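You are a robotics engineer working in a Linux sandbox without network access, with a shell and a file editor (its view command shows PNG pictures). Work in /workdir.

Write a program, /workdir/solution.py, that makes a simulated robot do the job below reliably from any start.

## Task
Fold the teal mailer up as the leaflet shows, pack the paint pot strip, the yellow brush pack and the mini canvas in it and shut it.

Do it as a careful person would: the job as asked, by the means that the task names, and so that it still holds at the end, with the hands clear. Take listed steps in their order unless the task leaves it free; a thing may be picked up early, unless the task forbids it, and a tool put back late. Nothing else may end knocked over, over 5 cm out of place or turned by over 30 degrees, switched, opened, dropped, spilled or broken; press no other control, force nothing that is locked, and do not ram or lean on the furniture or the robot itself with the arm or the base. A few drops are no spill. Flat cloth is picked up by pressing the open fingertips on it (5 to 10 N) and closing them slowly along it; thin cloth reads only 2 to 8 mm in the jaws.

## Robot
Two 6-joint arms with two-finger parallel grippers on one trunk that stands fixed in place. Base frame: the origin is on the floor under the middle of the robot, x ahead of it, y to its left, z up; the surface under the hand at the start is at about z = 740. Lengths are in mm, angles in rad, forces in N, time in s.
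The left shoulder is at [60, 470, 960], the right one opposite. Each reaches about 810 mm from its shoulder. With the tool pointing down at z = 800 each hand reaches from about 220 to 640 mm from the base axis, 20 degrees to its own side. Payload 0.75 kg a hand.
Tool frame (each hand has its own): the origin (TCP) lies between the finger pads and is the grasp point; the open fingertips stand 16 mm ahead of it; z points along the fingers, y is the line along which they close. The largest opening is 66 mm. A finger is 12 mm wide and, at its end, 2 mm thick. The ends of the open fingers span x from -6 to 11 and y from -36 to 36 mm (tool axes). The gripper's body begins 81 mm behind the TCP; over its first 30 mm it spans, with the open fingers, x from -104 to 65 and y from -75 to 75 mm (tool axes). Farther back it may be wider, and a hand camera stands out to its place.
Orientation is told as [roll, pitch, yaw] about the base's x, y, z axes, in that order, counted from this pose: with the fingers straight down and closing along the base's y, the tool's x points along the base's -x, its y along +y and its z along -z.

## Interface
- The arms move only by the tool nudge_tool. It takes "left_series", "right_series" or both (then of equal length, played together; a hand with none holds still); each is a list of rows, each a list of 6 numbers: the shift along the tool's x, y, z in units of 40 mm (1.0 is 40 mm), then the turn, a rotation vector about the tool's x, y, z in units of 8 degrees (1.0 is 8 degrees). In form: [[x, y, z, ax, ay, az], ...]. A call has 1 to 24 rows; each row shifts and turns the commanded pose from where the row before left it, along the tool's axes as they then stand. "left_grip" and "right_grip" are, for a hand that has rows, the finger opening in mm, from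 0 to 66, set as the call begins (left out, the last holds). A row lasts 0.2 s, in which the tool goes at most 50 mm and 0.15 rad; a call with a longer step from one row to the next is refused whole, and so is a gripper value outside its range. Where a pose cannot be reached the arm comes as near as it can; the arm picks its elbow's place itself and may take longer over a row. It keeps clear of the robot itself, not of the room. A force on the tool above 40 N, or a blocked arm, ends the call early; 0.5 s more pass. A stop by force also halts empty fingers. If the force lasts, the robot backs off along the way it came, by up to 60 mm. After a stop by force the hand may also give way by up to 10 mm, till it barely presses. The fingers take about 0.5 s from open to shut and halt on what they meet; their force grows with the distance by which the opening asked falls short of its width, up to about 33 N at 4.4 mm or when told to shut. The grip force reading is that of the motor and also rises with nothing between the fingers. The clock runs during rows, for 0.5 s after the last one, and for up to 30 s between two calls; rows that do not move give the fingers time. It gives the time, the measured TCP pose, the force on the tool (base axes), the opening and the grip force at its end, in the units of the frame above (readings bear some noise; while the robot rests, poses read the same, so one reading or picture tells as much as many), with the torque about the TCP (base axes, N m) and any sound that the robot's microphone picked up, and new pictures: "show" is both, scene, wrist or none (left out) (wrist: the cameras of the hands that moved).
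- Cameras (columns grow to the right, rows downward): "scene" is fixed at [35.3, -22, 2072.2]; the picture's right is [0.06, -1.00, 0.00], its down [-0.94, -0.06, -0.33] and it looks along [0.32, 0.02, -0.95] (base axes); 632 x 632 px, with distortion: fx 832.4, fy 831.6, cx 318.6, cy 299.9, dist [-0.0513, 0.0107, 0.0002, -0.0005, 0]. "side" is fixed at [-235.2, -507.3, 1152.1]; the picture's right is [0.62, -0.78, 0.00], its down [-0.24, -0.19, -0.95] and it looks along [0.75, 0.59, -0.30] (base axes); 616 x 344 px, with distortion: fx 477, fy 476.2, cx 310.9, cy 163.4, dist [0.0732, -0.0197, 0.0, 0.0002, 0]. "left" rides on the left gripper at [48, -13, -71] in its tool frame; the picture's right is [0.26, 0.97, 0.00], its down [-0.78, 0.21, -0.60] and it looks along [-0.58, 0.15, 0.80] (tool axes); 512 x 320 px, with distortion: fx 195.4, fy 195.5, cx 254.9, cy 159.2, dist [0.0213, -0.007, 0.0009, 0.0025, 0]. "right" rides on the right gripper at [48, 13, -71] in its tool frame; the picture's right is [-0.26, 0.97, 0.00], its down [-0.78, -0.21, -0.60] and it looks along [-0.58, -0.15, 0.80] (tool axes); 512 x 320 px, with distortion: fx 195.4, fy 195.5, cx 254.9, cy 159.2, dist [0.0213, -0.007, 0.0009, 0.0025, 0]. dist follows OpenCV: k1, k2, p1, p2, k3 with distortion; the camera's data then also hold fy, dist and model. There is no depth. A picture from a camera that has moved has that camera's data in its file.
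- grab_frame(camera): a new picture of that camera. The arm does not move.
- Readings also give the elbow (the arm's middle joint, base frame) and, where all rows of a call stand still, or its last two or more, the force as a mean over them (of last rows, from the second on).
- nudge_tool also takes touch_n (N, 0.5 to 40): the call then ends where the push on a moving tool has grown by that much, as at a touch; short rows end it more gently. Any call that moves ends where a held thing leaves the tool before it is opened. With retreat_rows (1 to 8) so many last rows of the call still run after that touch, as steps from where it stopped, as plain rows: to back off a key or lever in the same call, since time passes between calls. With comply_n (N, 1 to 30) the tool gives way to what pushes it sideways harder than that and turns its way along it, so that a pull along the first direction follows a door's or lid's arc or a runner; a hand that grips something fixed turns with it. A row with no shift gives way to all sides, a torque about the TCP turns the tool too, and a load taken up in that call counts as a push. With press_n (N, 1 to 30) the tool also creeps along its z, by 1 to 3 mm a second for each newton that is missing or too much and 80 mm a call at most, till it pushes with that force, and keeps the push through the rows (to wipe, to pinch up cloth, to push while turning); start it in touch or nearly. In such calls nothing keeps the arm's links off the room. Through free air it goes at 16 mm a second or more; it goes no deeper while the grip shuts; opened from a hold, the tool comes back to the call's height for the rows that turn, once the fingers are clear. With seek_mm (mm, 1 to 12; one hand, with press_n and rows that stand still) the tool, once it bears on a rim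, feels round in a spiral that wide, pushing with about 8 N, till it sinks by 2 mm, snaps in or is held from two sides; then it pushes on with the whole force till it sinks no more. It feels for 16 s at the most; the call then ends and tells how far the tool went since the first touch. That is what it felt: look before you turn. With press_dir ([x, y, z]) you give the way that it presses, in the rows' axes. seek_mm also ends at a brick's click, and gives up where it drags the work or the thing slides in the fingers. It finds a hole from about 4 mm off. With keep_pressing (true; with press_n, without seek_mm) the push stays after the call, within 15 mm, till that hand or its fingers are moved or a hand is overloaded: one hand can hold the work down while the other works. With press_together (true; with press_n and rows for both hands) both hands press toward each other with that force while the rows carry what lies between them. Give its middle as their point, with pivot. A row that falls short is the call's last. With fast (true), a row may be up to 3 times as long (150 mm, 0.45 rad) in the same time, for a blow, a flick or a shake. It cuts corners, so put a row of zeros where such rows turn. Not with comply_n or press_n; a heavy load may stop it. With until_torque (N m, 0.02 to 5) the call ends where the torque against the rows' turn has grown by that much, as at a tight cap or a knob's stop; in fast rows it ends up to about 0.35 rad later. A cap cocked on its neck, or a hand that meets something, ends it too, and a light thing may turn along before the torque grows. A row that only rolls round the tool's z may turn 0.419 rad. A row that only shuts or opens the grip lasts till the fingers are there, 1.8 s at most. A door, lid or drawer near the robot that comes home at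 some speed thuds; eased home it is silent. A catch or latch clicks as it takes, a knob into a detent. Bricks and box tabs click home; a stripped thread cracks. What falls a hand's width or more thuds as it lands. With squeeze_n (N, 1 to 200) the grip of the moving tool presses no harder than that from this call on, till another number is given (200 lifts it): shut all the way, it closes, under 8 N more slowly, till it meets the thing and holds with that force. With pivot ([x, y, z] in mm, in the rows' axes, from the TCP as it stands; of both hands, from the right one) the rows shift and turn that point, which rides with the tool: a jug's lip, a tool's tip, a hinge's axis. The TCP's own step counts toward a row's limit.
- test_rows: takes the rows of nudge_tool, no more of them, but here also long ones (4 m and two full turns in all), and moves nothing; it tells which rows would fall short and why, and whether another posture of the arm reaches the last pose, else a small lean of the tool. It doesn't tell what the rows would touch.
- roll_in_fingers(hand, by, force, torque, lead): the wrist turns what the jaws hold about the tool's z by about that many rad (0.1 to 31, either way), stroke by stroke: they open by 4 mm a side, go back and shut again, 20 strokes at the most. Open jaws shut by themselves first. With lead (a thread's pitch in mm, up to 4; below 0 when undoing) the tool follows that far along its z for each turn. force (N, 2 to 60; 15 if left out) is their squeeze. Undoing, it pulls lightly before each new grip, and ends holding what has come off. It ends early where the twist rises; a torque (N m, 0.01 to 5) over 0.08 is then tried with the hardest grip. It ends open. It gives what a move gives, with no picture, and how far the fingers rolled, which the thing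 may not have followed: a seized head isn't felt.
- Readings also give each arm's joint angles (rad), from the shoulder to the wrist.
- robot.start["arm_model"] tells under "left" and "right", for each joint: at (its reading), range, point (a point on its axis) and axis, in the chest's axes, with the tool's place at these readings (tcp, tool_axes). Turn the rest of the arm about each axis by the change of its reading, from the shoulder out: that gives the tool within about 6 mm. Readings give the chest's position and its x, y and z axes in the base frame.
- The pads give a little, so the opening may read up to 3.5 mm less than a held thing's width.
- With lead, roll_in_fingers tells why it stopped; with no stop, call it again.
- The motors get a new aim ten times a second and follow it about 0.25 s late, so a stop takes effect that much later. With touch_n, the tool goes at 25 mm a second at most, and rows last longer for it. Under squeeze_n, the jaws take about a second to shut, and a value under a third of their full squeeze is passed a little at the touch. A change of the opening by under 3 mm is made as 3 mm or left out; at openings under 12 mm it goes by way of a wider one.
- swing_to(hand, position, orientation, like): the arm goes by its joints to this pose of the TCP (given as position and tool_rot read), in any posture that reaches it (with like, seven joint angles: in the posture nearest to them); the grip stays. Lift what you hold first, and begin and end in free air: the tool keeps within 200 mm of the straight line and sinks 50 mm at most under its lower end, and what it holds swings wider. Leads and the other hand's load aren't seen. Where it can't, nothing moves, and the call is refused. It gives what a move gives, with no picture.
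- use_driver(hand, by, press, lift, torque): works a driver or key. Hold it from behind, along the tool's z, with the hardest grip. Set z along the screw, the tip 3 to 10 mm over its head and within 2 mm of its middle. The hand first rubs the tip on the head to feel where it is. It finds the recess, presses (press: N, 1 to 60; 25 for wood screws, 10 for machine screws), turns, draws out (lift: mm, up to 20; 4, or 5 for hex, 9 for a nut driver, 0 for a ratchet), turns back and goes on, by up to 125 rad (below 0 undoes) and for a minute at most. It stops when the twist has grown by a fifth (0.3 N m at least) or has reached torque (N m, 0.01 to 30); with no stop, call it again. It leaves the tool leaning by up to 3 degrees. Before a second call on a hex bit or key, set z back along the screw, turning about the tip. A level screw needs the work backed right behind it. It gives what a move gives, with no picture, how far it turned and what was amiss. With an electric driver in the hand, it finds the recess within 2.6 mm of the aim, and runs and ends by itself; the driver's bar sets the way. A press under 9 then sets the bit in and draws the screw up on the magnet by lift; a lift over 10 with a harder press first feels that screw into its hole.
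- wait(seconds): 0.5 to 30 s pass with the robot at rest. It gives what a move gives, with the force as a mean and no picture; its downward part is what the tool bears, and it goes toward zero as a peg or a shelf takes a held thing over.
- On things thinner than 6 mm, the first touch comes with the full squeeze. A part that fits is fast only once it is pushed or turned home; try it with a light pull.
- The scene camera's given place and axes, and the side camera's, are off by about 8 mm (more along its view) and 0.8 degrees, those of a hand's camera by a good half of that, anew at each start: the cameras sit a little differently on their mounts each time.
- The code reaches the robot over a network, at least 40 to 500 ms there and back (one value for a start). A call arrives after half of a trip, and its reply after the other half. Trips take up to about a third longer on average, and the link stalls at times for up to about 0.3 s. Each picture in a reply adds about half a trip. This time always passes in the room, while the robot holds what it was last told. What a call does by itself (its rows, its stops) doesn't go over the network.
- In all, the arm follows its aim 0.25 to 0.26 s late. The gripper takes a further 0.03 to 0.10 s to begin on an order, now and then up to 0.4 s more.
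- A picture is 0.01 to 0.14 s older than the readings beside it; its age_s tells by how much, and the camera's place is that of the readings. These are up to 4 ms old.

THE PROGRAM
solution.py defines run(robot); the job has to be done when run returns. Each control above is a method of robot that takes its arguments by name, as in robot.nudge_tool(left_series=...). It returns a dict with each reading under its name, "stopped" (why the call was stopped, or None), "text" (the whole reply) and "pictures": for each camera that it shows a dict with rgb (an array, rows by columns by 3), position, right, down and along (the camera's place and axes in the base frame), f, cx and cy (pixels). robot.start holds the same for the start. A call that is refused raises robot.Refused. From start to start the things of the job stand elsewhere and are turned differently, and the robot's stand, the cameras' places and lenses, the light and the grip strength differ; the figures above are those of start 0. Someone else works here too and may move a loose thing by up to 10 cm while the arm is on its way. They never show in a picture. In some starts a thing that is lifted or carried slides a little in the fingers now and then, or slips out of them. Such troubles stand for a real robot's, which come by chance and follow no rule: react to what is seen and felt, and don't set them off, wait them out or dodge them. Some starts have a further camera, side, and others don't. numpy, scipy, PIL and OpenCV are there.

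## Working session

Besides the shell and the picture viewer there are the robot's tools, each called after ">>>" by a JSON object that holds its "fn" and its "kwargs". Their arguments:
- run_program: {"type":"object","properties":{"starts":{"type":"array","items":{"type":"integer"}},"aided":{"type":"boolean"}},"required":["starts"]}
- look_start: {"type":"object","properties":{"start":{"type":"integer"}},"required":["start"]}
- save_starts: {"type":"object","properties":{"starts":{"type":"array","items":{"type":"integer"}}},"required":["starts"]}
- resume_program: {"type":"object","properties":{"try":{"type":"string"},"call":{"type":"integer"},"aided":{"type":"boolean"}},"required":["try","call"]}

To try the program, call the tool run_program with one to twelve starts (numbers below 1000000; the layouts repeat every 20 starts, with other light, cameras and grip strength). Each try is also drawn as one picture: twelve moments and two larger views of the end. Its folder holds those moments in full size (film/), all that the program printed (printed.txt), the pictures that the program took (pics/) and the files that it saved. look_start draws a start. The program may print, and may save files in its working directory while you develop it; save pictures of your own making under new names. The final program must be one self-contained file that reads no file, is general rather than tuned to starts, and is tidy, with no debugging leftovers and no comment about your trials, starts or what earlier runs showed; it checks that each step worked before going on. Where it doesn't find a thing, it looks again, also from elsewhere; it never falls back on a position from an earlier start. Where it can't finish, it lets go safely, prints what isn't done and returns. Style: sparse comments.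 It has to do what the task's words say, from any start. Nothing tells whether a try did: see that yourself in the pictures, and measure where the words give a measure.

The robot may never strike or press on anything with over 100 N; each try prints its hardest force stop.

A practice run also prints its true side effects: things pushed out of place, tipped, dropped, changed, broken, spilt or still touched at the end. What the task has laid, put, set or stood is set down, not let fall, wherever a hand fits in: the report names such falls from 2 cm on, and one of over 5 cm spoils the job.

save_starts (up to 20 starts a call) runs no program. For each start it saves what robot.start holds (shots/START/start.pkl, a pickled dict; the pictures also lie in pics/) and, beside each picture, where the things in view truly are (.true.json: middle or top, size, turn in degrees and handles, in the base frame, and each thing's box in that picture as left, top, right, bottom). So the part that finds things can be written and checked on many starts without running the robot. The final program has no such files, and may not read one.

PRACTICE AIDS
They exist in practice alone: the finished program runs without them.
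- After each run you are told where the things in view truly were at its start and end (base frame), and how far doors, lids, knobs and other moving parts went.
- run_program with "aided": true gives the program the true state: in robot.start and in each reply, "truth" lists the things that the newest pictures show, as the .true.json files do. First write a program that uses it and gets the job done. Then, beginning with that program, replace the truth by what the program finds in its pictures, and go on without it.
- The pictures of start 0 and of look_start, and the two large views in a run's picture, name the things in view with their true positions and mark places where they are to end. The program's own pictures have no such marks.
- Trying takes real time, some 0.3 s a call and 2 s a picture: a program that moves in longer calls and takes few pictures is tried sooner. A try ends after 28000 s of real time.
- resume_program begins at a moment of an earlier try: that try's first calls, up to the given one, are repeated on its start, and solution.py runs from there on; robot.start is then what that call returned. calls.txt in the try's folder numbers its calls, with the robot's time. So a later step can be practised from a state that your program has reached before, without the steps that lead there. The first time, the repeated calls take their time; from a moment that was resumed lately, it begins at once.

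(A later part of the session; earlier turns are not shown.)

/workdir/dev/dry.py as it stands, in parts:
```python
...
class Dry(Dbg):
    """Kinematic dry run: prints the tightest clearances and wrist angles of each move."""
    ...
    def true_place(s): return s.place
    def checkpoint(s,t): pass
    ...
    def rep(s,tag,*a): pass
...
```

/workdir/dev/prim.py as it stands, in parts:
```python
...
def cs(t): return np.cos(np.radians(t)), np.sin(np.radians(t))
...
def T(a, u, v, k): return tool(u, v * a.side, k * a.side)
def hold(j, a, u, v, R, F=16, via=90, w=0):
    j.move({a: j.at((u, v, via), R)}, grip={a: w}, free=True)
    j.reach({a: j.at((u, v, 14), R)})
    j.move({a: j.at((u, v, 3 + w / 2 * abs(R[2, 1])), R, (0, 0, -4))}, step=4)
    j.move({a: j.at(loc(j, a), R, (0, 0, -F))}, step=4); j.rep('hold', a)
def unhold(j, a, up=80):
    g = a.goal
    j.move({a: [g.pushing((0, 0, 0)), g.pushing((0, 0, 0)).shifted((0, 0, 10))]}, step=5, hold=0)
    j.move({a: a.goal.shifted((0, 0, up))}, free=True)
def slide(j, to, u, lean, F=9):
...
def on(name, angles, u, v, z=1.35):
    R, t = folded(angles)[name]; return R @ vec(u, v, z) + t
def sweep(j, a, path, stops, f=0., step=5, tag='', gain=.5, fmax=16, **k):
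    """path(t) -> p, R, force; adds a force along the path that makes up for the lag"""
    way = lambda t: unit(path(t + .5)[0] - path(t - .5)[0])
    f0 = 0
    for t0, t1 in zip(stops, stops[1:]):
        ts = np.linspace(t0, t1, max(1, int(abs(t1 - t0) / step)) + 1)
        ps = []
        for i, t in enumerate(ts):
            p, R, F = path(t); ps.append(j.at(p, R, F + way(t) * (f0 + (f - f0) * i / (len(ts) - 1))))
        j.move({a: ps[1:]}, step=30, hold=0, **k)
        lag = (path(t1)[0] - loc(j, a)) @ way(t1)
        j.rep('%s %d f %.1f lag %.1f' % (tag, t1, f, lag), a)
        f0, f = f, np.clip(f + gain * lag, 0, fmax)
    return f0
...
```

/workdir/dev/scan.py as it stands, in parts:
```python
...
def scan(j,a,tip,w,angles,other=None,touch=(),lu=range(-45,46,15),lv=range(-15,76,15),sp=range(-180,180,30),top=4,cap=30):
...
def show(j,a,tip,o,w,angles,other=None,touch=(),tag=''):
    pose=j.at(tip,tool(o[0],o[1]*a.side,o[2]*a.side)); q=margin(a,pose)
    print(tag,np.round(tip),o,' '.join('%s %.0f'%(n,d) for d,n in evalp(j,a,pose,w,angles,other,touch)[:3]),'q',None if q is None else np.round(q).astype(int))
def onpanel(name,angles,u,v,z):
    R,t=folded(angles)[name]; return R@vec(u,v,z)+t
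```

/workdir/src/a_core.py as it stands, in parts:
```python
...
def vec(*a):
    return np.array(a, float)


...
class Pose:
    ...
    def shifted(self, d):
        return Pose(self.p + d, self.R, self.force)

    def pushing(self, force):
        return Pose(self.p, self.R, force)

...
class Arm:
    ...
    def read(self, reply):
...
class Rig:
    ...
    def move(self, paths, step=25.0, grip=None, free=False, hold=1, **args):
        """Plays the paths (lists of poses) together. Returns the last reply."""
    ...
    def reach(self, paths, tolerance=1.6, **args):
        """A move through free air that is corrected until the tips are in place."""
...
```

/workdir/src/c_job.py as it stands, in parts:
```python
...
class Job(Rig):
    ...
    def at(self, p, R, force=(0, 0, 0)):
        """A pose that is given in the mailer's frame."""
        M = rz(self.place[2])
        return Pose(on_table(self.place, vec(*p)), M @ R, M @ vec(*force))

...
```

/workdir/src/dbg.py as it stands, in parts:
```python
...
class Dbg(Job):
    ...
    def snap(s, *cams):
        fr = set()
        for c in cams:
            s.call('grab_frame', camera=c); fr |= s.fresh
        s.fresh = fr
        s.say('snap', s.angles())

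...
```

>>> {"fn": "resume_program", "kwargs": {"try": "022_start16", "call": 90, "aided": true}}

```text
start 16: the program ran to its end; ended at 234 s after 26 calls; force stops 0; side effects: kit box is still touched; picture: runs/023_start16/film.png
truly, at the start (base frame, mm): teal mailer middle [350.0, -20.0, 741.0], turned -93.0 degrees; paint pot strip middle [442.0, 382.0, 749.0], turned 10.0 degrees; teal mailer inside top [354.0, -20.0, 743.0], turned -93.0 degrees; yellow brush pack middle [593.0, -249.0, 748.0], turned 50.0 degrees; mini canvas middle [454.0, -358.0, 748.0], turned 92.0 degrees; teal mailer left wall top middle [360.0, 146.0, 741.0], turned to 0.0 degrees (shut 90.0, open 0.0); teal mailer left inner wall middle [362.0, 178.0, 741.0], turned to 0.0 degrees (shut 90.0, open 0.0); teal mailer left outer wall middle [358.0, 113.0, 741.0], turned to 0.0 degrees (shut 90.0, open 0.0); teal mailer left back ear middle [447.0, 102.0, 741.0], turned to 0.0 degrees (shut 90.0, open 0.0); teal mailer left front ear middle [268.0, 112.0, 741.0], turned to -0.0 degrees (shut 90.0, open 0.0); teal mailer left lid wing middle [538.0, 83.0, 741.0], turned to 0.0 degrees (shut 90.0, open 0.0); teal mailer back wall middle [441.0, -25.0, 741.0], turned to -0.0 degrees (shut 90.0, open 0.0); teal mailer right wall top middle [341.0, -185.0, 741.0], turned to 0.0 degrees (shut 90.0, open 0.0); teal mailer right inner wall middle [339.0, -218.0, 741.0], turned to 0.0 degrees (shut 90.0, open 0.0); teal mailer right outer wall middle [343.0, -153.0, 741.0], turned to 0.0 degrees (shut 90.0, open 0.0); teal mailer right back ear middle [433.0, -152.0, 741.0], turned to 0.0 degrees (shut 90.0, open 0.0)
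truly, at the end (base frame, mm): teal mailer middle [321.0, -6.0, 742.0], turned -90.0 degrees; paint pot strip middle [442.0, 382.0, 749.0], turned 10.0 degrees; teal mailer inside top [325.0, -6.0, 743.0], turned -90.0 degrees; yellow brush pack middle [593.0, -249.0, 748.0], turned 50.0 degrees; mini canvas middle [454.0, -358.0, 748.0], turned 92.0 degrees; teal mailer right front ear middle [231.0, -133.0, 742.0], turned to 0.3 degrees (shut 90.0, open 0.0); teal mailer right outer wall middle [321.0, -139.0, 742.0], turned to 1.0 degrees (shut 90.0, open 0.0); teal mailer front wall middle [230.0, -6.0, 742.0], turned to 1.3 degrees (shut 90.0, open 0.0); teal mailer right wall top middle [321.0, -172.0, 743.0], turned to -0.0 degrees (shut 90.0, open 0.0); teal mailer right inner wall middle [321.0, -204.0, 743.0], turned to 0.0 degrees (shut 90.0, open 0.0); teal mailer right back ear middle [399.0, -133.0, 764.0], turned to 0.2 degrees (shut 90.0, open 0.0); teal mailer back wall middle [400.0, -6.0, 765.0], turned to 52.6 degrees (shut 90.0, open 0.0); teal mailer left lid wing middle [435.0, 100.0, 850.0], turned to 51.3 degrees (shut 90.0, open 0.0); teal mailer left outer wall middle [321.0, 127.0, 742.0], turned to 0.4 degrees (shut 90.0, open 0.0); teal mailer left wall top middle [321.0, 160.0, 742.0], turned to -0.1 degrees (shut 90.0, open 0.0); teal mailer left back ear middle [400.0, 121.0, 764.0], turned to 0.1 degrees (shut 90.0, open 0.0)
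truly, parts that move: teal mailer left wall top turns from 90 (shut) to 0 (open) degrees: 0 at the start, -0.1 to 0 on the way, -0.1 at the end; teal mailer left inner wall turns from 90 (shut) to 0 (open) degrees: 0 at the start, 0 to 0 on the way, -0 at the end; teal mailer left outer wall turns from 90 (shut) to 0 (open) degrees: 0 at the start, 0 to 0.4 on the way, 0.4 at the end; teal mailer left back ear turns from 90 (shut) to 0 (open) degrees: 0 at the start, 0 to 0.1 on the way, 0.1 at the end; teal mailer left front ear turns from 90 (shut) to 0 (open) degrees: -0 at the start, -0 to -0 on the way, -0 at the end; teal mailer left lid wing turns from 90 (shut) to 0 (open) degrees: 0 at the start, 0 to 88.9 on the way, 51.3 at the end; teal mailer back wall turns from 90 (shut) to 0 (open) degrees: -0 at the start, -0.1 to 107.5 on the way, 52.6 at the end; teal mailer right wall top turns from 90 (shut) to 0 (open) degrees: 0 at the start, 0 to 0 on the way, -0 at the end
99 hold R [-39.8 -71.2  10.2] e[ 0.3 -0.8 -0.1] F[ 1  1 22] w34 | box [0. 0. 0.] t0 z1 llw=87
100 back 20 f 2.0 lag 1.5 L [170.8  96.   67.4] e[5.4 3.5 1.5] F[10 -7 -3] w2 | box [-3.   0.9  1. ] t10 z11 bw=2 fw=10 llw=89 lid=-2 row=2
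101 back 40 f 2.8 lag 7.8 L [149.  101.8 100.1] e[11.9  9.2  2.6] F[10 -5 -3] w2 | box [-6.1  2.9  3. ] t13 z15 bw=10 fw=13 llw=88 row=3
102 back 60 f 6.6 lag 13.4 L [115.9 105.6 124. ] e[16.2 13.   6.4] F[10 -1 -1] w2 | box [-9.1  3.8  4. ] t12 z14 bw=26 fw=13 llw=88 lid=6 row=3
103 back 80 f 12.0 lag 1.9 L [ 59.6 101.6 121.5] e[ 2.   9.  -2.2] F[7 2 0] w2 | box [-8.1  3.9  4. ] t1 z2 bw=70 fw=2 llw=88 lid=3
104 back 95 f 12.0 lag -0.9 L [ 34.6  99.5 119.1] e[-0.5  6.9 -3.2] F[5 1 0] w2 | box [-7.1  3.9  4. ] t0 z1 bw=84 llw=88 lid=2
105 back 110 f 11.6 lag -2.6 L [ 16.1  98.5 114.8] e[-1.5  5.9 -3.3] F[4 1 1] w2 | box [-7.1  3.9  4. ] t0 z1 bw=93 llw=87 lid=2
106 back 125 f 10.3 lag -5.1 L [ -2.   97.4 106.2] e[-3.6  4.8 -3.8] F[ 1  5 10] w2 | box [-7.1  3.9  4. ] t0 z0 bw=101 llw=87 lid=4
107 back 140 f 7.7 lag -3.7 L [-15.2  96.1  96.4] e[-3.1  3.5 -2.1] F[-1  4 11] w2 | box [-7.1  3.9  4. ] t0 z0 bw=107 llw=87 lid=7
108 back 155 f 5.9 lag 8.4 L [-18.6  95.6  91.8] e[4.  3.  7.3] F[-2  6 19] w2 | box [-7.1  3.9  4. ] t0 z0 bw=108 llw=88 lid=12 rlw=-7
109 back 165 f 10.1 lag 17.2 L [-17.6  95.1  88.5] e[10.1  2.5 14.5] F[ 0  5 26] w2 | box [-7.1  3.9  4. ] t0 z0 llw=89 lid=19 rlw=-21
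110 snap box [-7.1  3.9  4. ] t0 z0 llw=89 lid=20 rlw=-24
111 back 140 f 0.0 lag -3.2 L [-13.5  96.6  95.4] e[-1.4  4.1 -3.1] F[-1  2 -4] w2 | box [-7.1  2.9  4. ] t2 z2 fw=2 llw=86 lid=18 rlw=-9
112 back 110 f 0.0 lag -3.2 L [ 15.3  94.9 115.1] e[-2.3  2.3 -2.9] F[-2  3 -4] w2 | box [-4.   0.9  2. ] t5 z6 bw=85 fw=5 llw=88 lid=17
113 back 95 f 0.0 lag -4.3 L [ 31.   93.5 119.7] e[-4.   0.9 -2.6] F[-3  5  0] w2 | box [-2. -0.  1.] t5 z6 bw=78 fw=5 llw=88 lid=17
114 open L [ 35.3  93.6 121.9] e[ 0.2  1.  -0.4] F[-2  3  1] w60 | box [-2. -0.  1.] t0 z1 bw=53 llw=51 lid=6
116 snap box [-2. -0.  1.] t0 z1 bw=53 llw=51
116 checkpoint b2
```

```bash
cd /workdir; cat > tmp/t3.py <<'EOF'
exec(open('/workdir/dev/scan.py').read())
j=Dry((380,0,0)); L,R=j.arms
H=(j.at((-20,-15,4),T(R,-33,10,-90)),30)
print('holder'); 
for th in (110,120,125): show(j,R,(-20,-15,4),(-33,10,-90),30,{'back wall':th,'left lid wing':50},touch=('base',),tag=th)
for th,o,off in ((42,(23,66),12),(55,(25,62),12),(75,(30,55),9),(90,(30,48),6),(120,(15,33),5),(145,(5,25),5),(165,(0,20),5)):
    A={'back wall':th,'left lid wing':50}
    tip=onpanel('back wall',A,61.5+np.interp(th,[50,100],[62,52]),np.interp(th,[50,100],[75,68]),-off)
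    print(th)
    for sp in (-150,-120,-90,-60,-30,0,90):
        show(j,L,tip,(*o,sp),0,A,H if th<125 else None,touch=('back wall','lid'),tag='   ')
EOF
python3 tmp/t3.py
```

```text
holder
110 [-20 -15   4] (-33, 10, -90) R.f+1/table -6 R.f+1/front wall 8 R.rail/lid 18 q [ 67  44  92 -54  32  20]
120 [-20 -15   4] (-33, 10, -90) R.f+1/table -6 R.rail/lid -2 R.f+1/front wall 8 q [ 67  44  92 -54  32  20]
125 [-20 -15   4] (-33, 10, -90) R.rail/lid -10 R.f+1/table -6 R.f+1/front wall 8 q [ 67  44  92 -54  32  20]
42
    [117.  75.  33.] (23, 66, -150) L.f+1/lid -3 L.f+1/left lid wing -3 L.f-1/left lid wing -1 q [  22   66   60   75   76 -165]
    [117.  75.  33.] (23, 66, -120) L.f-1/left lid wing -3 L.f+1/left lid wing -1 L.cam/table 0 q [  22   67   59   75   76 -134]
    [117.  75.  33.] (23, 66, -90) L.f-1/left lid wing -3 L.f-1/lid -3 L.f+1/left lid wing 2 q [  22   67   59   75   76 -104]
    [117.  75.  33.] (23, 66, -60) L.rail/table -2 L.f-1/left lid wing -1 L.f-1/left back ear 2 q [ 22  67  58  75  76 -74]
    [117.  75.  33.] (23, 66, -30) L.rail/table -8 L.f-1/left lid wing -1 L.rail/left lid wing 5 q [ 22  67  58  75  76 -44]
    [117.  75.  33.] (23, 66, 0) L.rail/table -10 L.f-1/left lid wing -3 L.f+1/left lid wing 1 q [ 22  68  58  75  76 -14]
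    [117.  75.  33.] (23, 66, 90) L.d405/table -30 L.f+1/left lid wing -3 L.f+1/lid -3 q [22 67 59 75 76 75]
55
    [107.  74.  44.] (25, 62, -150) L.f-1/left lid wing 0 L.f+1/left lid wing 0 L.f-1/left back ear 9 q [  23   64   61   71   76 -160]
    [107.  74.  44.] (25, 62, -120) L.f-1/left lid wing -2 L.f+1/left lid wing 2 L.f-1/left back ear 12 q [  23   64   60   71   76 -130]
    [107.  74.  44.] (25, 62, -90) L.f-1/left lid wing -1 L.f+1/left lid wing 6 L.f-1/left back ear 7 q [ 23  64  60  71  77 -99]
    [107.  74.  44.] (25, 62, -60) L.f-1/left lid wing 3 L.f-1/left back ear 6 L.rail/left lid wing 8 q [ 23  64  59  71  77 -69]
    [107.  74.  44.] (25, 62, -30) L.f-1/left lid wing -1 L.f+1/left lid wing 4 L.rail/left lid wing 5 q [ 23  65  59  71  77 -39]
    [107.  74.  44.] (25, 62, 0) L.f-1/left lid wing -2 L.f+1/left lid wing 1 L.f+1/left back ear 5 q [23 65 59 71 77 -9]
    [107.  74.  44.] (25, 62, 90) L.d405/table -11 L.f+1/left lid wing -1 L.f+1/left back ear 7 q [23 64 60 71 76 80]
75
    [86. 72. 54.] (30, 55, -150) L.f-1/left lid wing 0 L.f+1/left lid wing 3 L.f-1/left back ear 13 q [  25   61   60   65   79 -151]
    [86. 72. 54.] (30, 55, -120) L.f-1/left lid wing 0 L.f+1/left lid wing 8 L.f-1/left back ear 12 q [  25   62   60   65   79 -121]
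    [86. 72. 54.] (30, 55, -90) L.f-1/left back ear 6 L.f-1/left lid wing 6 L.f+1/left back ear 13 q [ 25  62  59  64  79 -91]
    [86. 72. 54.] (30, 55, -60) L.f-1/left lid wing 1 L.f+1/left lid wing 8 L.f+1/left back ear 9 q [ 25  62  59  64  79 -61]
    [86. 72. 54.] (30, 55, -30) L.f-1/left lid wing -0 L.f+1/left lid wing 3 L.f+1/left back ear 9 q [ 25  62  58  64  79 -31]
    [86. 72. 54.] (30, 55, 0) L.f+1/left lid wing 3 L.f-1/left lid wing 3 L.f+1/left back ear 7 q [25 62 58 64 79 -1]
    [86. 72. 54.] (30, 55, 90) L.f+1/left back ear 6 L.f+1/left lid wing 6 L.d405/table 13 q [25 62 60 65 79 88]
90
    [69. 69. 55.] (30, 48, -150) L.f-1/left lid wing 1 L.f+1/left lid wing 7 L.f-1/left back ear 14 q [  27   58   63   59   77 -147]
    [69. 69. 55.] (30, 48, -120) L.f-1/left lid wing 4 L.f-1/left back ear 11 L.f+1/left lid wing 17 q [  27   58   63   59   77 -116]
    [69. 69. 55.] (30, 48, -90) L.f-1/left lid wing 5 L.f-1/left back ear 7 L.f+1/left back ear 10 q [ 27  58  62  58  77 -86]
    [69. 69. 55.] (30, 48, -60) L.f-1/left lid wing 1 L.f+1/left lid wing 6 L.f+1/left back ear 11 q [ 27  59  62  58  78 -56]
    [69. 69. 55.] (30, 48, -30) L.f-1/left lid wing 2 L.f+1/left lid wing 4 L.f+1/left back ear 8 q [ 27  59  62  58  78 -26]
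    [69. 69. 55.] (30, 48, 0) L.f+1/left lid wing 2 L.f-1/left lid wing 4 L.f+1/left back ear 10 q [27 59 62 58 78  4]
    [69. 69. 55.] (30, 48, 90) L.f+1/left lid wing 5 L.f+1/left back ear 7 L.f-1/left back ear 10 q [27 58 63 59 77 93]
120
    [41. 68. 50.] (15, 33, -150) L.f-1/left lid wing 7 L.d405/tuck flap 16 L.f-1/left back ear 19 q [  35   45   79   44   57 -140]
    [41. 68. 50.] (15, 33, -120) L.f-1/left lid wing 11 L.f-1/left back ear 11 L.f+1/left back ear 17 q [  35   45   79   44   58 -110]
    [41. 68. 50.] (15, 33, -90) L.f-1/left lid wing 5 L.f+1/left lid wing 12 L.f+1/left back ear 14 q [ 35  45  79  43  58 -80]
    [41. 68. 50.] (15, 33, -60) L.f-1/left lid wing 6 L.f+1/left lid wing 8 L.f+1/left back ear 15 q [ 35  45  78  43  58 -50]
    [41. 68. 50.] (15, 33, -30) L.f+1/left lid wing 8 L.f-1/left lid wing 8 L.f+1/left back ear 9 q [ 35  45  78  43  58 -20]
    [41. 68. 50.] (15, 33, 0) L.f+1/left lid wing 5 L.f-1/left lid wing 10 L.cam/lid 14 q [35 45 78 43 58 10]
    [41. 68. 50.] (15, 33, 90) L.f+1/left lid wing 5 L.f-1/left lid wing 12 L.f+1/left back ear 14 q [ 34  45  79  44  57 100]
145
    [23. 68. 36.] (5, 25, -150) L.f-1/left lid wing 17 L.f-1/left back ear 20 L.f+1/base 22 q [  41   39   88   32   44 -131]
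    [23. 68. 36.] (5, 25, -120) L.f-1/left back ear 13 L.f-1/left lid wing 14 L.f+1/left back ear 16 q [  41   40   87   32   44 -101]
    [23. 68. 36.] (5, 25, -90) L.f-1/left lid wing 9 L.f+1/left lid wing 11 L.f+1/left back ear 19 q [ 41  40  87  32  45 -71]
    [23. 68. 36.] (5, 25, -60) L.f+1/left lid wing 14 L.f-1/left lid wing 14 L.f+1/left back ear 17 q [ 41  40  87  32  45 -41]
    [23. 68. 36.] (5, 25, -30) L.f+1/left lid wing 11 L.f-1/left lid wing 11 L.f+1/left back ear 15 q [ 41  40  87  32  45 -11]
    [23. 68. 36.] (5, 25, 0) L.f+1/left lid wing 10 L.f-1/left lid wing 16 L.f+1/left back ear 22 q [41 40 87 32 45 19]
    [23. 68. 36.] (5, 25, 90) L.f+1/left lid wing 9 L.f-1/left lid wing 11 L.f+1/left back ear 19 q [ 41  40  88  33  44 108]
165
    [13. 68. 21.] (0, 20, -150) L.f+1/base 13 L.f-1/base 14 L.f-1/left back ear 18 q [  45   39   90   23   38 -122]
    [13. 68. 21.] (0, 20, -120) L.f+1/base 12 L.f-1/base 13 L.f-1/left back ear 15 q [ 45  39  90  23  39 -92]
    [13. 68. 21.] (0, 20, -90) L.f-1/left lid wing 13 L.f+1/left lid wing 13 L.f+1/base 14 q [ 45  39  90  23  39 -62]
    [13. 68. 21.] (0, 20, -60) L.f+1/base 12 L.f-1/base 12 L.f+1/left lid wing 16 q [ 45  40  90  23  39 -32]
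    [13. 68. 21.] (0, 20, -30) L.f+1/left lid wing 12 L.f-1/left lid wing 13 L.f-1/base 13 q [45 40 90 23 39 -2]
    [13. 68. 21.] (0, 20, 0) L.f-1/base 14 L.f+1/left lid wing 15 L.f+1/base 16 q [44 40 90 23 39 28]
    [13. 68. 21.] (0, 20, 90) L.f+1/left lid wing 13 L.f-1/left lid wing 14 L.f+1/base 14 q [ 44  39  91  23  38 117]
```

```bash
cd /workdir; cat > dev/x8.py <<'EOF'
def experiment(j):
    L, R = j.arms
    unhold(j, R, 60)
    j.place = j.true_place()
    j.move({L: j.at((40, 140, 150), T(L, -20, 18, 0)), R: j.at((-10, -100, 90), T(R, -20, 18, 0))}, free=True)
    slide(j, (382, 0, 0), -10, -20)
    j.checkpoint('B')
    j.move({L: [j.at((20, 200, 120), T(L, 0, 30, -40)), j.at((120, 200, 60), T(L, 23, 62, -90))], R: j.at((-15, -20, 80), T(R, -33, 15, -90))}, free=True)
    hold(j, R, -15, 20, T(R, -33, 15, -90), 21, via=50)
    def path(t):
        f = lambda ys: np.interp(t, [42, 55, 75, 90, 120, 145, 165], ys)
        p = on('back wall', {'back wall': t}, 61.5 + f([62, 61, 57, 54, 52, 52, 52]), f([75, 74, 72, 69, 66, 60, 55]), -f([12, 12, 9, 6, 5, 4, 4]))
        rad = -vec(cs(t)[0], 0, cs(t)[1])
        return p, T(L, f([23, 25, 30, 30, 15, 5, 0]), f([64, 62, 55, 48, 33, 25, 20]), -90), rad * f([0, 2, 2, 2, 5, 3, 0])
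    p, Rr, _ = path(36)
    j.reach({L: j.at(p - Rr[:, 2] * 70, Rr)}, show='wrist'); j.reach({L: j.at(p, Rr)}, step=10); j.rep('poke', L)
    f = sweep(j, L, path, [36, 50, 62, 75, 88, 100, 114], f=3, tag='back', show='wrist', fmax=14)
    j.checkpoint('114')
    unhold(j, R, 10); j.rep('let go', L)
    j.move({R: [R.goal.shifted((-40, -80, 20)), j.at((-100, -220, 150), T(R, -10, 15, -90))]}, free=True); j.rep('left', L)
    sweep(j, L, path, [114, 125, 138, 152, 165], f=f, f0=f, tag='back', show='wrist', fmax=16)
    j.snap('scene')
    sweep(j, L, path, [165, 140, 110, 80], f=0, tag='back', fmax=0)
    j.move({L: L.goal.pushing((0, 0, 0)).shifted((30, 90, 40))}, step=10); j.snap('scene')
    j.checkpoint('b2')
EOF
python3 - <<'EOF'
s=open('/workdir/dev/prim.py').read()
s=s.replace("gain=.5, fmax=16, **k):","gain=.4, fmax=16, f0=0, **k):").replace("    f0 = 0\n","")
open('/workdir/dev/prim.py','w').write(s)
EOF
dev/mk x8 runs/022_start16/state_b1.txt;  python3 dev/dry.py "[(322,0,0)]"
```

```text
5 slide 678   left J5min 13 jump 8 elbow 115 J46 100 right J5min 13 jump 8 elbow 115 J46 100
6 slide 679   left J5min 12 jump 2 elbow 115 J46 105 right J5min 12 jump 2 elbow 115 J46 105
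7 slide 688   left J5min 12 jump 4 elbow 107 J46 105 right J5min 12 jump 4 elbow 107 J46 105
8 slide 689   left J5min 13 jump 1 elbow 107 J46 75 right J5min 13 jump 1 elbow 107 J46 75
9 slide 690   left J5min 14 jump 4 elbow 106 J46 73 right J5min 14 jump 4 elbow 106 J46 73
17 experiment 739 L.cam/table 5 
done (322, 0, 0) 36
```

>>> {"fn": "resume_program", "kwargs": {"try": "022_start16", "call": 101, "aided": true}}

```text
start 16: the program ran to its end; ended at 283 s after 41 calls; force stops 0; side effects: none; picture: runs/024_start16/film.png
truly, at the start (base frame, mm): teal mailer middle [350.0, -20.0, 741.0], turned -93.0 degrees; paint pot strip middle [442.0, 382.0, 749.0], turned 10.0 degrees; teal mailer inside top [354.0, -20.0, 743.0], turned -93.0 degrees; yellow brush pack middle [593.0, -249.0, 748.0], turned 50.0 degrees; mini canvas middle [454.0, -358.0, 748.0], turned 92.0 degrees; teal mailer left wall top middle [360.0, 146.0, 741.0], turned to 0.0 degrees (shut 90.0, open 0.0); teal mailer left inner wall middle [362.0, 178.0, 741.0], turned to 0.0 degrees (shut 90.0, open 0.0); teal mailer left outer wall middle [358.0, 113.0, 741.0], turned to 0.0 degrees (shut 90.0, open 0.0); teal mailer left back ear middle [447.0, 102.0, 741.0], turned to 0.0 degrees (shut 90.0, open 0.0); teal mailer left front ear middle [268.0, 112.0, 741.0], turned to -0.0 degrees (shut 90.0, open 0.0); teal mailer left lid wing middle [538.0, 83.0, 741.0], turned to 0.0 degrees (shut 90.0, open 0.0); teal mailer back wall middle [441.0, -25.0, 741.0], turned to -0.0 degrees (shut 90.0, open 0.0); teal mailer right wall top middle [341.0, -185.0, 741.0], turned to 0.0 degrees (shut 90.0, open 0.0); teal mailer right inner wall middle [339.0, -218.0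, 741.0], turned to 0.0 degrees (shut 90.0, open 0.0); teal mailer right outer wall middle [343.0, -153.0, 741.0], turned to 0.0 degrees (shut 90.0, open 0.0); teal mailer right back ear middle [433.0, -152.0, 741.0], turned to 0.0 degrees (shut 90.0, open 0.0)
truly, at the end (base frame, mm): teal mailer middle [262.0, -64.0, 741.0], turned -68.0 degrees; paint pot strip middle [442.0, 382.0, 749.0], turned 10.0 degrees; teal mailer inside top [265.0, -62.0, 743.0], turned -68.0 degrees; yellow brush pack middle [593.0, -249.0, 748.0], turned 50.0 degrees; mini canvas middle [454.0, -358.0, 748.0], turned 92.0 degrees; teal mailer right front ear middle [225.0, -215.0, 742.0], turned to 0.3 degrees (shut 90.0, open 0.0); teal mailer right wall top middle [323.0, -218.0, 742.0], turned to -0.0 degrees (shut 90.0, open 0.0); teal mailer right outer wall middle [311.0, -187.0, 742.0], turned to 0.0 degrees (shut 90.0, open 0.0); teal mailer right inner wall middle [335.0, -248.0, 742.0], turned to 0.0 degrees (shut 90.0, open 0.0); teal mailer left lid wing middle [333.0, 78.0, 849.0], turned to 51.2 degrees (shut 90.0, open 0.0); teal mailer tuck flap middle [430.0, 4.0, 907.0], turned to 0.1 degrees (shut 90.0, open 0.0); teal mailer right back ear middle [381.0, -153.0, 764.0], turned to 0.2 degrees (shut 90.0, open 0.0); teal mailer right lid wing middle [427.0, -120.0, 839.0], turned to 0.3 degrees (shut 90.0, open 0.0); teal mailer lid middle [384.0, -15.0, 838.0], turned to 1.0 degrees (shut 90.0, open 0.0); teal mailer front wall middle [177.0, -97.0, 742.0], turned to 0.2 degrees (shut 90.0, open 0.0); teal mailer left back ear middle [287.0, 84.0, 764.0], turned to 0.1 degrees (shut 90.0, open 0.0)
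truly, parts that move: teal mailer left wall top turns from 90 (shut) to 0 (open) degrees: 0 at the start, -0.1 to 0 on the way, -0 at the end; teal mailer left inner wall turns from 90 (shut) to 0 (open) degrees: 0 at the start, 0 to 0 on the way, 0 at the end; teal mailer left outer wall turns from 90 (shut) to 0 (open) degrees: 0 at the start, 0 to 0.4 on the way, 0 at the end; teal mailer left back ear turns from 90 (shut) to 0 (open) degrees: 0 at the start, 0 to 0.1 on the way, 0.1 at the end; teal mailer left front ear turns from 90 (shut) to 0 (open) degrees: -0 at the start, -0 to -0 on the way, 0 at the end; teal mailer left lid wing turns from 90 (shut) to 0 (open) degrees: 0 at the start, 0 to 89.2 on the way, 51.2 at the end; teal mailer back wall turns from 90 (shut) to 0 (open) degrees: -0 at the start, -0 to 115.2 on the way, 53.4 at the end; teal mailer right wall top turns from 90 (shut) to 0 (open) degrees: 0 at the start, 0 to 0 on the way, -0 at the end
110 slid L [-14.   79.6   7.6] e[-1.9 -2.   1. ] F[-7  4 14] w0 | R [-14.9 -80.1   5.7] e[-3.9  2.3  0.4] F[-8 -4 13] w0 | box [-2.7 -0.7  0.1] t0 z0 
112 up box [-1.  -0.8 -0. ] t0 z0 
112 checkpoint B
118 hold R [-14.1  19.9   5.7] e[ 0.4 -0.3  0.1] F[ 1  2 20] w0 | box [ 1.2  1.1 -0.5] t0 z0 bw=36 llw=51
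123 poke L [121.4  76.7  26.8] e[ 1.9  1.7 -0.2] F[ 9 -2 -5] w0 | box [ 1.2  1.1 -0.5] t0 z0 bw=40 llw=51
124 back 50 f 3.0 lag 0.4 L [110.6  75.1  38.8] e[-0.6  0.7 -1. ] F[ 8 -1 -5] w0 | box [ 1.2  1.1 -0.5] t0 z0 bw=53 llw=51
125 back 62 f 3.1 lag -0.5 L [97.8 74.5 44.9] e[-2.5  1.2 -3.3] F[ 5  0 -4] w0 | box [ 1.2  1.1 -0.5] t0 z0 bw=64 llw=51
126 back 75 f 2.9 lag -1.3 L [83.8 72.7 49.7] e[-2.4  0.7 -4. ] F[ 3  1 -4] w0 | box [ 1.2  1.1 -0.5] t0 z0 bw=74 llw=51
127 back 88 f 2.4 lag 1.7 L [72.4 72.6 51.3] e[ 1.2  3.2 -4.1] F[11 -3 -5] w0 | box [ 1.2  1.1 -0.5] t0 z0 bw=85 llw=51
128 back 100 f 3.1 lag 3.8 L [63.1 72.1 50.8] e[ 4.   4.1 -4.3] F[10 -3  0] w0 | box [ 1.2  1.1 -0.5] t0 z0 bw=96 llw=51
129 back 114 f 4.6 lag 1.5 L [49.1 72.  47.1] e[ 2.9  5.4 -4.8] F[ 9 -3  0] w0 | box [ 1.2  1.1 -0.5] t0 z0 bw=115 llw=51
129 checkpoint 114
131 let go L [38.2 65.2 46.7] e[-7.9 -1.4 -5.2] F[ 4 -3 -1] w0 | box [-49.5 -25.4  17.5] t0 z1 bw=71 llw=52 lid=2
132 left L [37.6 65.1 46.6] e[-8.6 -1.5 -5.3] F[ 2 -2 -2] w0 | box [-52.5 -26.4  18.5] t0 z1 bw=70 llw=51 lid=2
133 back 125 f 4.6 lag -11.0 L [27.9 64.  40.4] e[-8.8 -0.8 -7.1] F[ 5 -4 -3] w0 | box [-66.4 -34.5  19.5] t0 z1 bw=71 llw=51 lid=2
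134 back 138 f 0.2 lag 1.5 L [29.  63.6 39.4] e[ 2.3  1.9 -1. ] F[ 5 -4 -3] w0 | box [-79.4 -41.6  20.5] t0 z1 bw=72 llw=51 lid=2
135 back 152 f 0.8 lag -0.6 L [17.6 58.1 30.1] e[-0.5 -0.1 -0.4] F[ 4 -3 -3] w0 | box [-100.3  -53.8   21.5] t0 z1 bw=72 llw=51 lid=3
136 back 165 f 0.6 lag -1.3 L [ 9.8 54.2 19.7] e[-2.9 -0.8 -0.2] F[ 1 -1  0] w0 | box [-114.2  -61.9   21.5] t0 z0 bw=72 llw=51 lid=2
137 snap box [-115.2  -62.9   21.5] t0 z0 bw=72 llw=51 lid=2
138 back 140 f 0.0 lag 2.0 L [29.  64.7 36.8] e[ 3.8  3.5 -2.2] F[-4  3  1] w0 | box [-117.2  -62.    22.5] t0 z1 bw=62 llw=51 lid=2
139 back 110 f 0.0 lag -1.8 L [48.9 70.1 48.4] e[-0.8  3.1 -4.7] F[-5  2  2] w0 | box [-117.2  -63.    22.5] t0 z0 bw=53 llw=51
140 back 80 f 0.0 lag -1.4 L [78.6 71.6 52.4] e[-1.8  0.6 -2.4] F[-6  3  2] w0 | box [-117.2  -63.    22.5] t0 z0 bw=53 llw=51
142 snap box [-117.2  -63.    22.5] t0 z0 llw=51
142 checkpoint b2
```

```bash
cd /workdir; ls; ls src dev; cat src/a_core.py
```

```text
dev
pics
runs
shots
solution.py
src
start0
tmp
dev:
base0.py
base1.py
dry.py
e1.py
e2.py
e3.py
e4.py
e5.py
hand.py
kin0.py
mk
mont.py
prim.py
scan.py
vis0.py
x1.py
x2.py
x3.py
x4.py
x5.py
x6.py
x7.py
x8.py

src:
a_core.py
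b_vision.py
c_job.py
dbg.py
import cv2
import numpy as np
from scipy.optimize import least_squares
from scipy.spatial.transform import Rotation

TABLE = 740.0
DOWN = np.diag([-1.0, 1.0, -1.0])
TIP = np.array([2.5, 0.0, 16.0])
UPPER, CRANK, FORE, HAND = 300.0, 59.55, 300.0, 199.7
Q_MIN = np.array([-3.0, -1.78, 0.3, -3.0, -1.8, -3.0])
Q_MAX = np.array([3.0, 1.2, 3.05, 3.0, 2.15, 3.0])
STIFFNESS = np.array([120.0, 265.0, 230.0, 100.0, 120.0, 40.0]) * 1000
SAG, SAG_AT_REST = np.array([0, -0.16, -0.15, -0.67, -0.43, 0]), np.array([0, -0.12, -0.28, 0, 0.08, 0])
FRICTION, FRICTION_PER_LOAD = np.array([0.25, 0.23, 0.4, 0.07, 0.04, 0.25]), np.array([0, 0.08, 0, 0.27, 0.3, 0])
CAL_SIGMA = np.r_[np.radians([2, 1.5, 1.5, 3, 3, 3]), [9.0] * 3, [7.0] * 3, np.radians([0.7] * 3)]


class Failed(Exception):
    pass


def vec(*a):
    return np.array(a, float)


def norm(v):
    return float(np.linalg.norm(v))


def unit(v):
    return np.asarray(v, float) / (norm(v) + 1e-12)


def expm(w):
    return cv2.Rodrigues(np.asarray(w, float))[0]


def logm(R):
    return Rotation.from_matrix(R).as_rotvec()


def turn(axis, rad):
    c, s = np.cos(rad), np.sin(rad)
    if axis == 0:
        return np.array([[1, 0, 0], [0, c, -s], [0, s, c]])
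    if axis == 1:
        return np.array([[c, 0, s], [0, 1, 0], [-s, 0, c]])
    return np.array([[c, -s, 0], [s, c, 0], [0, 0, 1]])


def rx(deg):
    return turn(0, np.radians(deg))


def ry(deg):
    return turn(1, np.radians(deg))


def rz(deg):
    return turn(2, np.radians(deg))


def chain(side, q):
    """TCP, tool axes, and a point and direction of each joint axis."""
    shoulder = vec(60, 470 * side, 960)
    A = turn(2, -side * q[0])
    B = A @ turn(1, q[1])
    C = B @ turn(1, q[2])
    D = C @ turn(2, -side * q[3])
    E = D @ turn(1, q[4])
    R = E @ turn(2, -side * q[5])
    elbow = shoulder + B @ vec(CRANK, 0, UPPER)
    wrist = elbow + C[:, 2] * FORE
    points = np.array([shoulder, shoulder, elbow, wrist, wrist, wrist])
    axes = np.array([-side * A[:, 2], A[:, 1], B[:, 1], -side * C[:, 2], D[:, 1], -side * E[:, 2]])
    return wrist + R[:, 2] * HAND, R, points, axes


def gravity_load(R, points, axes):
    """Torque of the links' weight about each joint, N m."""
    hand = 64 * R[:, 2]
    fore = hand + 1.03 * (points[3] - points[2])
    upper = fore + 1.66 * (points[2] - points[1])
    return np.sum(np.cross([upper, upper, fore, hand, hand, hand], [0, 0, -0.00981]) * axes, 1)


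def inverse(side, p, R, near):
    """Joint angles for a TCP pose, or None beyond reach."""
    w = p - R[:, 2] * HAND - vec(60, 470 * side, 960)
    upper, crank = np.hypot(UPPER, CRANK), np.arctan2(CRANK, UPPER)
    c = (w @ w - upper ** 2 - FORE ** 2) / (2 * upper * FORE)
    if abs(c) > 1:
        return None
    bend = np.arccos(c)
    q0 = -side * np.arctan2(w[1], w[0])
    q1 = np.arctan2(np.hypot(w[0], w[1]), w[2]) - np.arctan2(FORE * np.sin(bend), upper + FORE * c) - crank
    N = (turn(2, -side * q0) @ turn(1, q1 + bend + crank)).T @ R
    options = [vec(q0, q1, bend + crank, -side * np.arctan2(f * N[1, 2], f * N[0, 2]),
                   f * np.arccos(np.clip(N[2, 2], -1, 1)), -side * np.arctan2(f * N[2, 1], -f * N[2, 0]))
               for f in (1, -1)]
    for q in options:
        q[[3, 5]] = near[[3, 5]] + (q[[3, 5]] - near[[3, 5]] + np.pi) % (2 * np.pi) - np.pi
    return min(options, key=lambda q: np.abs(q - near).sum())


class Pose:
    """Place of the fingertips' middle, tool axes, and the force that the tips are to exert."""

    def __init__(self, p, R, force=(0, 0, 0)):
        self.p, self.R, self.force = vec(*p), R, vec(*force)

    def shifted(self, d):
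        return Pose(self.p + d, self.R, self.force)

    def pushing(self, force):
        return Pose(self.p, self.R, force)

    def toward(self, other, t):
        return Pose(self.p + (other.p - self.p) * t, self.R @ expm(logm(self.R.T @ other.R) * t),
                    self.force + (other.force - self.force) * t)


class Arm:
    """One arm, with its calibration (joint zeros, shoulder shift, camera mount) and its friction."""

    def __init__(self, name, start):
        self.name, self.side = name, 1 if name == 'left' else -1
        self.cal = np.zeros(15)
        self.lag = np.zeros((2, 6))
        self.read(start)
        p, R = chain(self.side, self.q)[:2]
        picture = start['pictures'][name]
        self.mount = R.T @ (picture['position'] - p), R.T @ camera_axes(picture)
        self.restart(self.q)

    def read(self, reply):
        self.joints = np.array(reply[self.name + '_joint angles'])
        R = Rotation.from_euler('xyz', reply[self.name + '_tool_rot']).as_matrix() @ DOWN
        coarse = np.delete(self.joints, 2)
        q = inverse(self.side, vec(*reply[self.name + '_position']), R, coarse)
        self.q = q if q is not None and np.abs(q - coarse).max() < 0.01 else coarse
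        self.width = reply[self.name + '_width']
        self.felt = vec(*reply.get(self.name + '_mean force', reply[self.name + '_contact_force']))

    def restart(self, command):
        self.command, self.aim, self.way = command, self.q, np.zeros(6)
        self.goal = self.pose()

    def pose(self, q=None, cal=None):
        cal = self.cal if cal is None else cal
        p, R = chain(self.side, (self.q if q is None else q) + cal[:6])[:2]
        return Pose(p + cal[6:9] + R @ TIP, R)

    def solve(self, pose, near=None):
        near = self.q if near is None else near
        q = inverse(self.side, pose.p - pose.R @ TIP - self.cal[6:9], pose.R, near + self.cal[:6])
        if q is None or np.any(q - self.cal[:6] < Q_MIN) or np.any(q - self.cal[:6] > Q_MAX):
            return None
        return q - self.cal[:6]

    def camera_pose(self, q, cal=None):
        cal = self.cal if cal is None else cal
        tool = self.pose(q, cal)
        return tool.p + tool.R @ (self.mount[0] + cal[9:12] - TIP), tool.R @ expm(cal[12:]) @ self.mount[1]

    def joints_of(self, picture):
        R = camera_axes(picture) @ self.mount[1].T
        q = inverse(self.side, picture['position'] - R @ self.mount[0], R, self.q)
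        return self.q if q is None else q

    def row_to(self, pose, near):
        """The row that leads to a pose, with the joints' friction and give allowed for."""
        q = self.solve(pose, near)
        if q is None:
            raise Failed('a pose is out of the %s arm\'s reach' % self.name)
        p, R, points, axes = chain(self.side, q)
        aim = q + np.cross(axes, p + R @ TIP - points) @ pose.force / STIFFNESS
        moved = np.abs(aim - self.aim) > 4e-4
        self.way = np.where(moved, np.sign(aim - self.aim), self.way)
        self.aim = np.where(moved, aim, self.aim)
        load = gravity_load(R, points, axes)
        lag = SAG * load + SAG_AT_REST + self.way * (FRICTION + FRICTION_PER_LOAD * np.abs(load))
        command = aim + np.radians(lag) + np.where(self.way > 0, self.lag[1], self.lag[0]) * np.abs(self.way)
        p0, R0 = chain(self.side, self.command)[:2]
        p1, R1 = chain(self.side, command)[:2]
        self.command = command
        return q, np.r_[R0.T @ (p1 - p0) / 40, logm(R0.T @ R1) / np.radians(8)].tolist()

    def learn(self):
        """After a free move: what is left of the error is friction."""
        error = np.clip(self.aim - self.q, -0.006, 0.006)
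        for k, way in enumerate((-1, 1)):
            self.lag[k] = np.clip(self.lag[k] + error * np.where(self.way == way, 0.35, 0.15), -0.025, 0.025)
        self.aim = np.where(error * self.way < -2e-3, self.q, self.aim)


def camera_axes(picture):
    u, _, vt = np.linalg.svd(np.array([picture['right'], picture['down'], picture['along']]).T)
    return u @ vt


class Rig:
    """Moves both arms along paths that are given in true space."""

    def __init__(self, robot):
        self.robot = robot
        self.left, self.right = Arm('left', robot.start), Arm('right', robot.start)
        self.arms = self.left, self.right
        self.heard = ''

    def call(self, name, **args):
        reply = getattr(self.robot, name)(**args)
        if 'left_position' in reply:
            for arm in self.arms:
                arm.read(reply)
        self.heard += ' '.join(line for line in reply['text'].splitlines() if 'sound' in line.lower())
        return reply

    def swing(self, arm, pose):
        """Sets the command outright, so that it is known exactly."""
        q = arm.q if pose is None else arm.solve(pose)
        p, R = chain(arm.side, q)[:2]
        self.call('swing_to', hand=arm.name, position=p.tolist(), like=np.insert(q, 2, 0).tolist(),
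                  orientation=Rotation.from_matrix(R @ DOWN).as_euler('xyz').tolist())
        arm.restart(q)

    def move(self, paths, step=25.0, grip=None, free=False, hold=1, **args):
        """Plays the paths (lists of poses) together. Returns the last reply."""
        paths = {arm: [arm.goal] + (path if isinstance(path, list) else [path]) for arm, path in paths.items()}
        poses = {arm: [] for arm in paths}
        for k in range(1, max(map(len, paths.values()))):
            legs = {arm: (path[min(k - 1, len(path) - 1)], path[min(k, len(path) - 1)]) for arm, path in paths.items()}
            n = int(np.ceil(max(max(1, norm(b.p - a.p) / step, norm(b.force - a.force) / 5,
                                    norm(logm(a.R.T @ b.R)) / min(0.1, step * 0.012)) for a, b in legs.values())))
            for arm, (a, b) in legs.items():
                poses[arm] += [a.toward(b, (i + 1) / n) for i in range(n)]
        for arm in paths:
            q = arm.q
            for pose in poses[arm]:
                q = arm.solve(pose, q)
                if q is None:
                    raise Failed('a pose is out of the %s arm\'s reach' % arm.name)
            poses[arm] += poses[arm][-1:] * hold
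        for arm, opening in (grip or {}).items():
            args[arm.name + '_grip'] = float(opening)
        show = args.pop('show', None)
        total = len(poses[arm])
        for first in range(0, total, 24):
            rows = {}
            for arm in paths:
                q, rows[arm.name + '_series'] = arm.q, []
                for arm.goal in poses[arm][first:first + 24]:
                    q, row = arm.row_to(arm.goal, q)
                    rows[arm.name + '_series'].append(row)
            if show and first + 24 >= total:
                rows['show'] = show
            reply = self.call('nudge_tool', **rows, **args)
            if reply['stopped']:
                for arm in paths:
                    arm.restart(arm.q)
                return reply
        for arm in paths:
            if free is True or free is arm:
                arm.learn()
        return reply

    def reach(self, paths, tolerance=1.6, **args):
        """A move through free air that is corrected until the tips are in place."""
        reply = self.move(paths, free=True, **args)
        for _ in range(3):
            off = {arm: arm.goal for arm in paths if norm(arm.goal.p - arm.pose().p) > tolerance}
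            if not off or reply['stopped']:
                break
            reply = self.move(off, free=True)
        return reply
```

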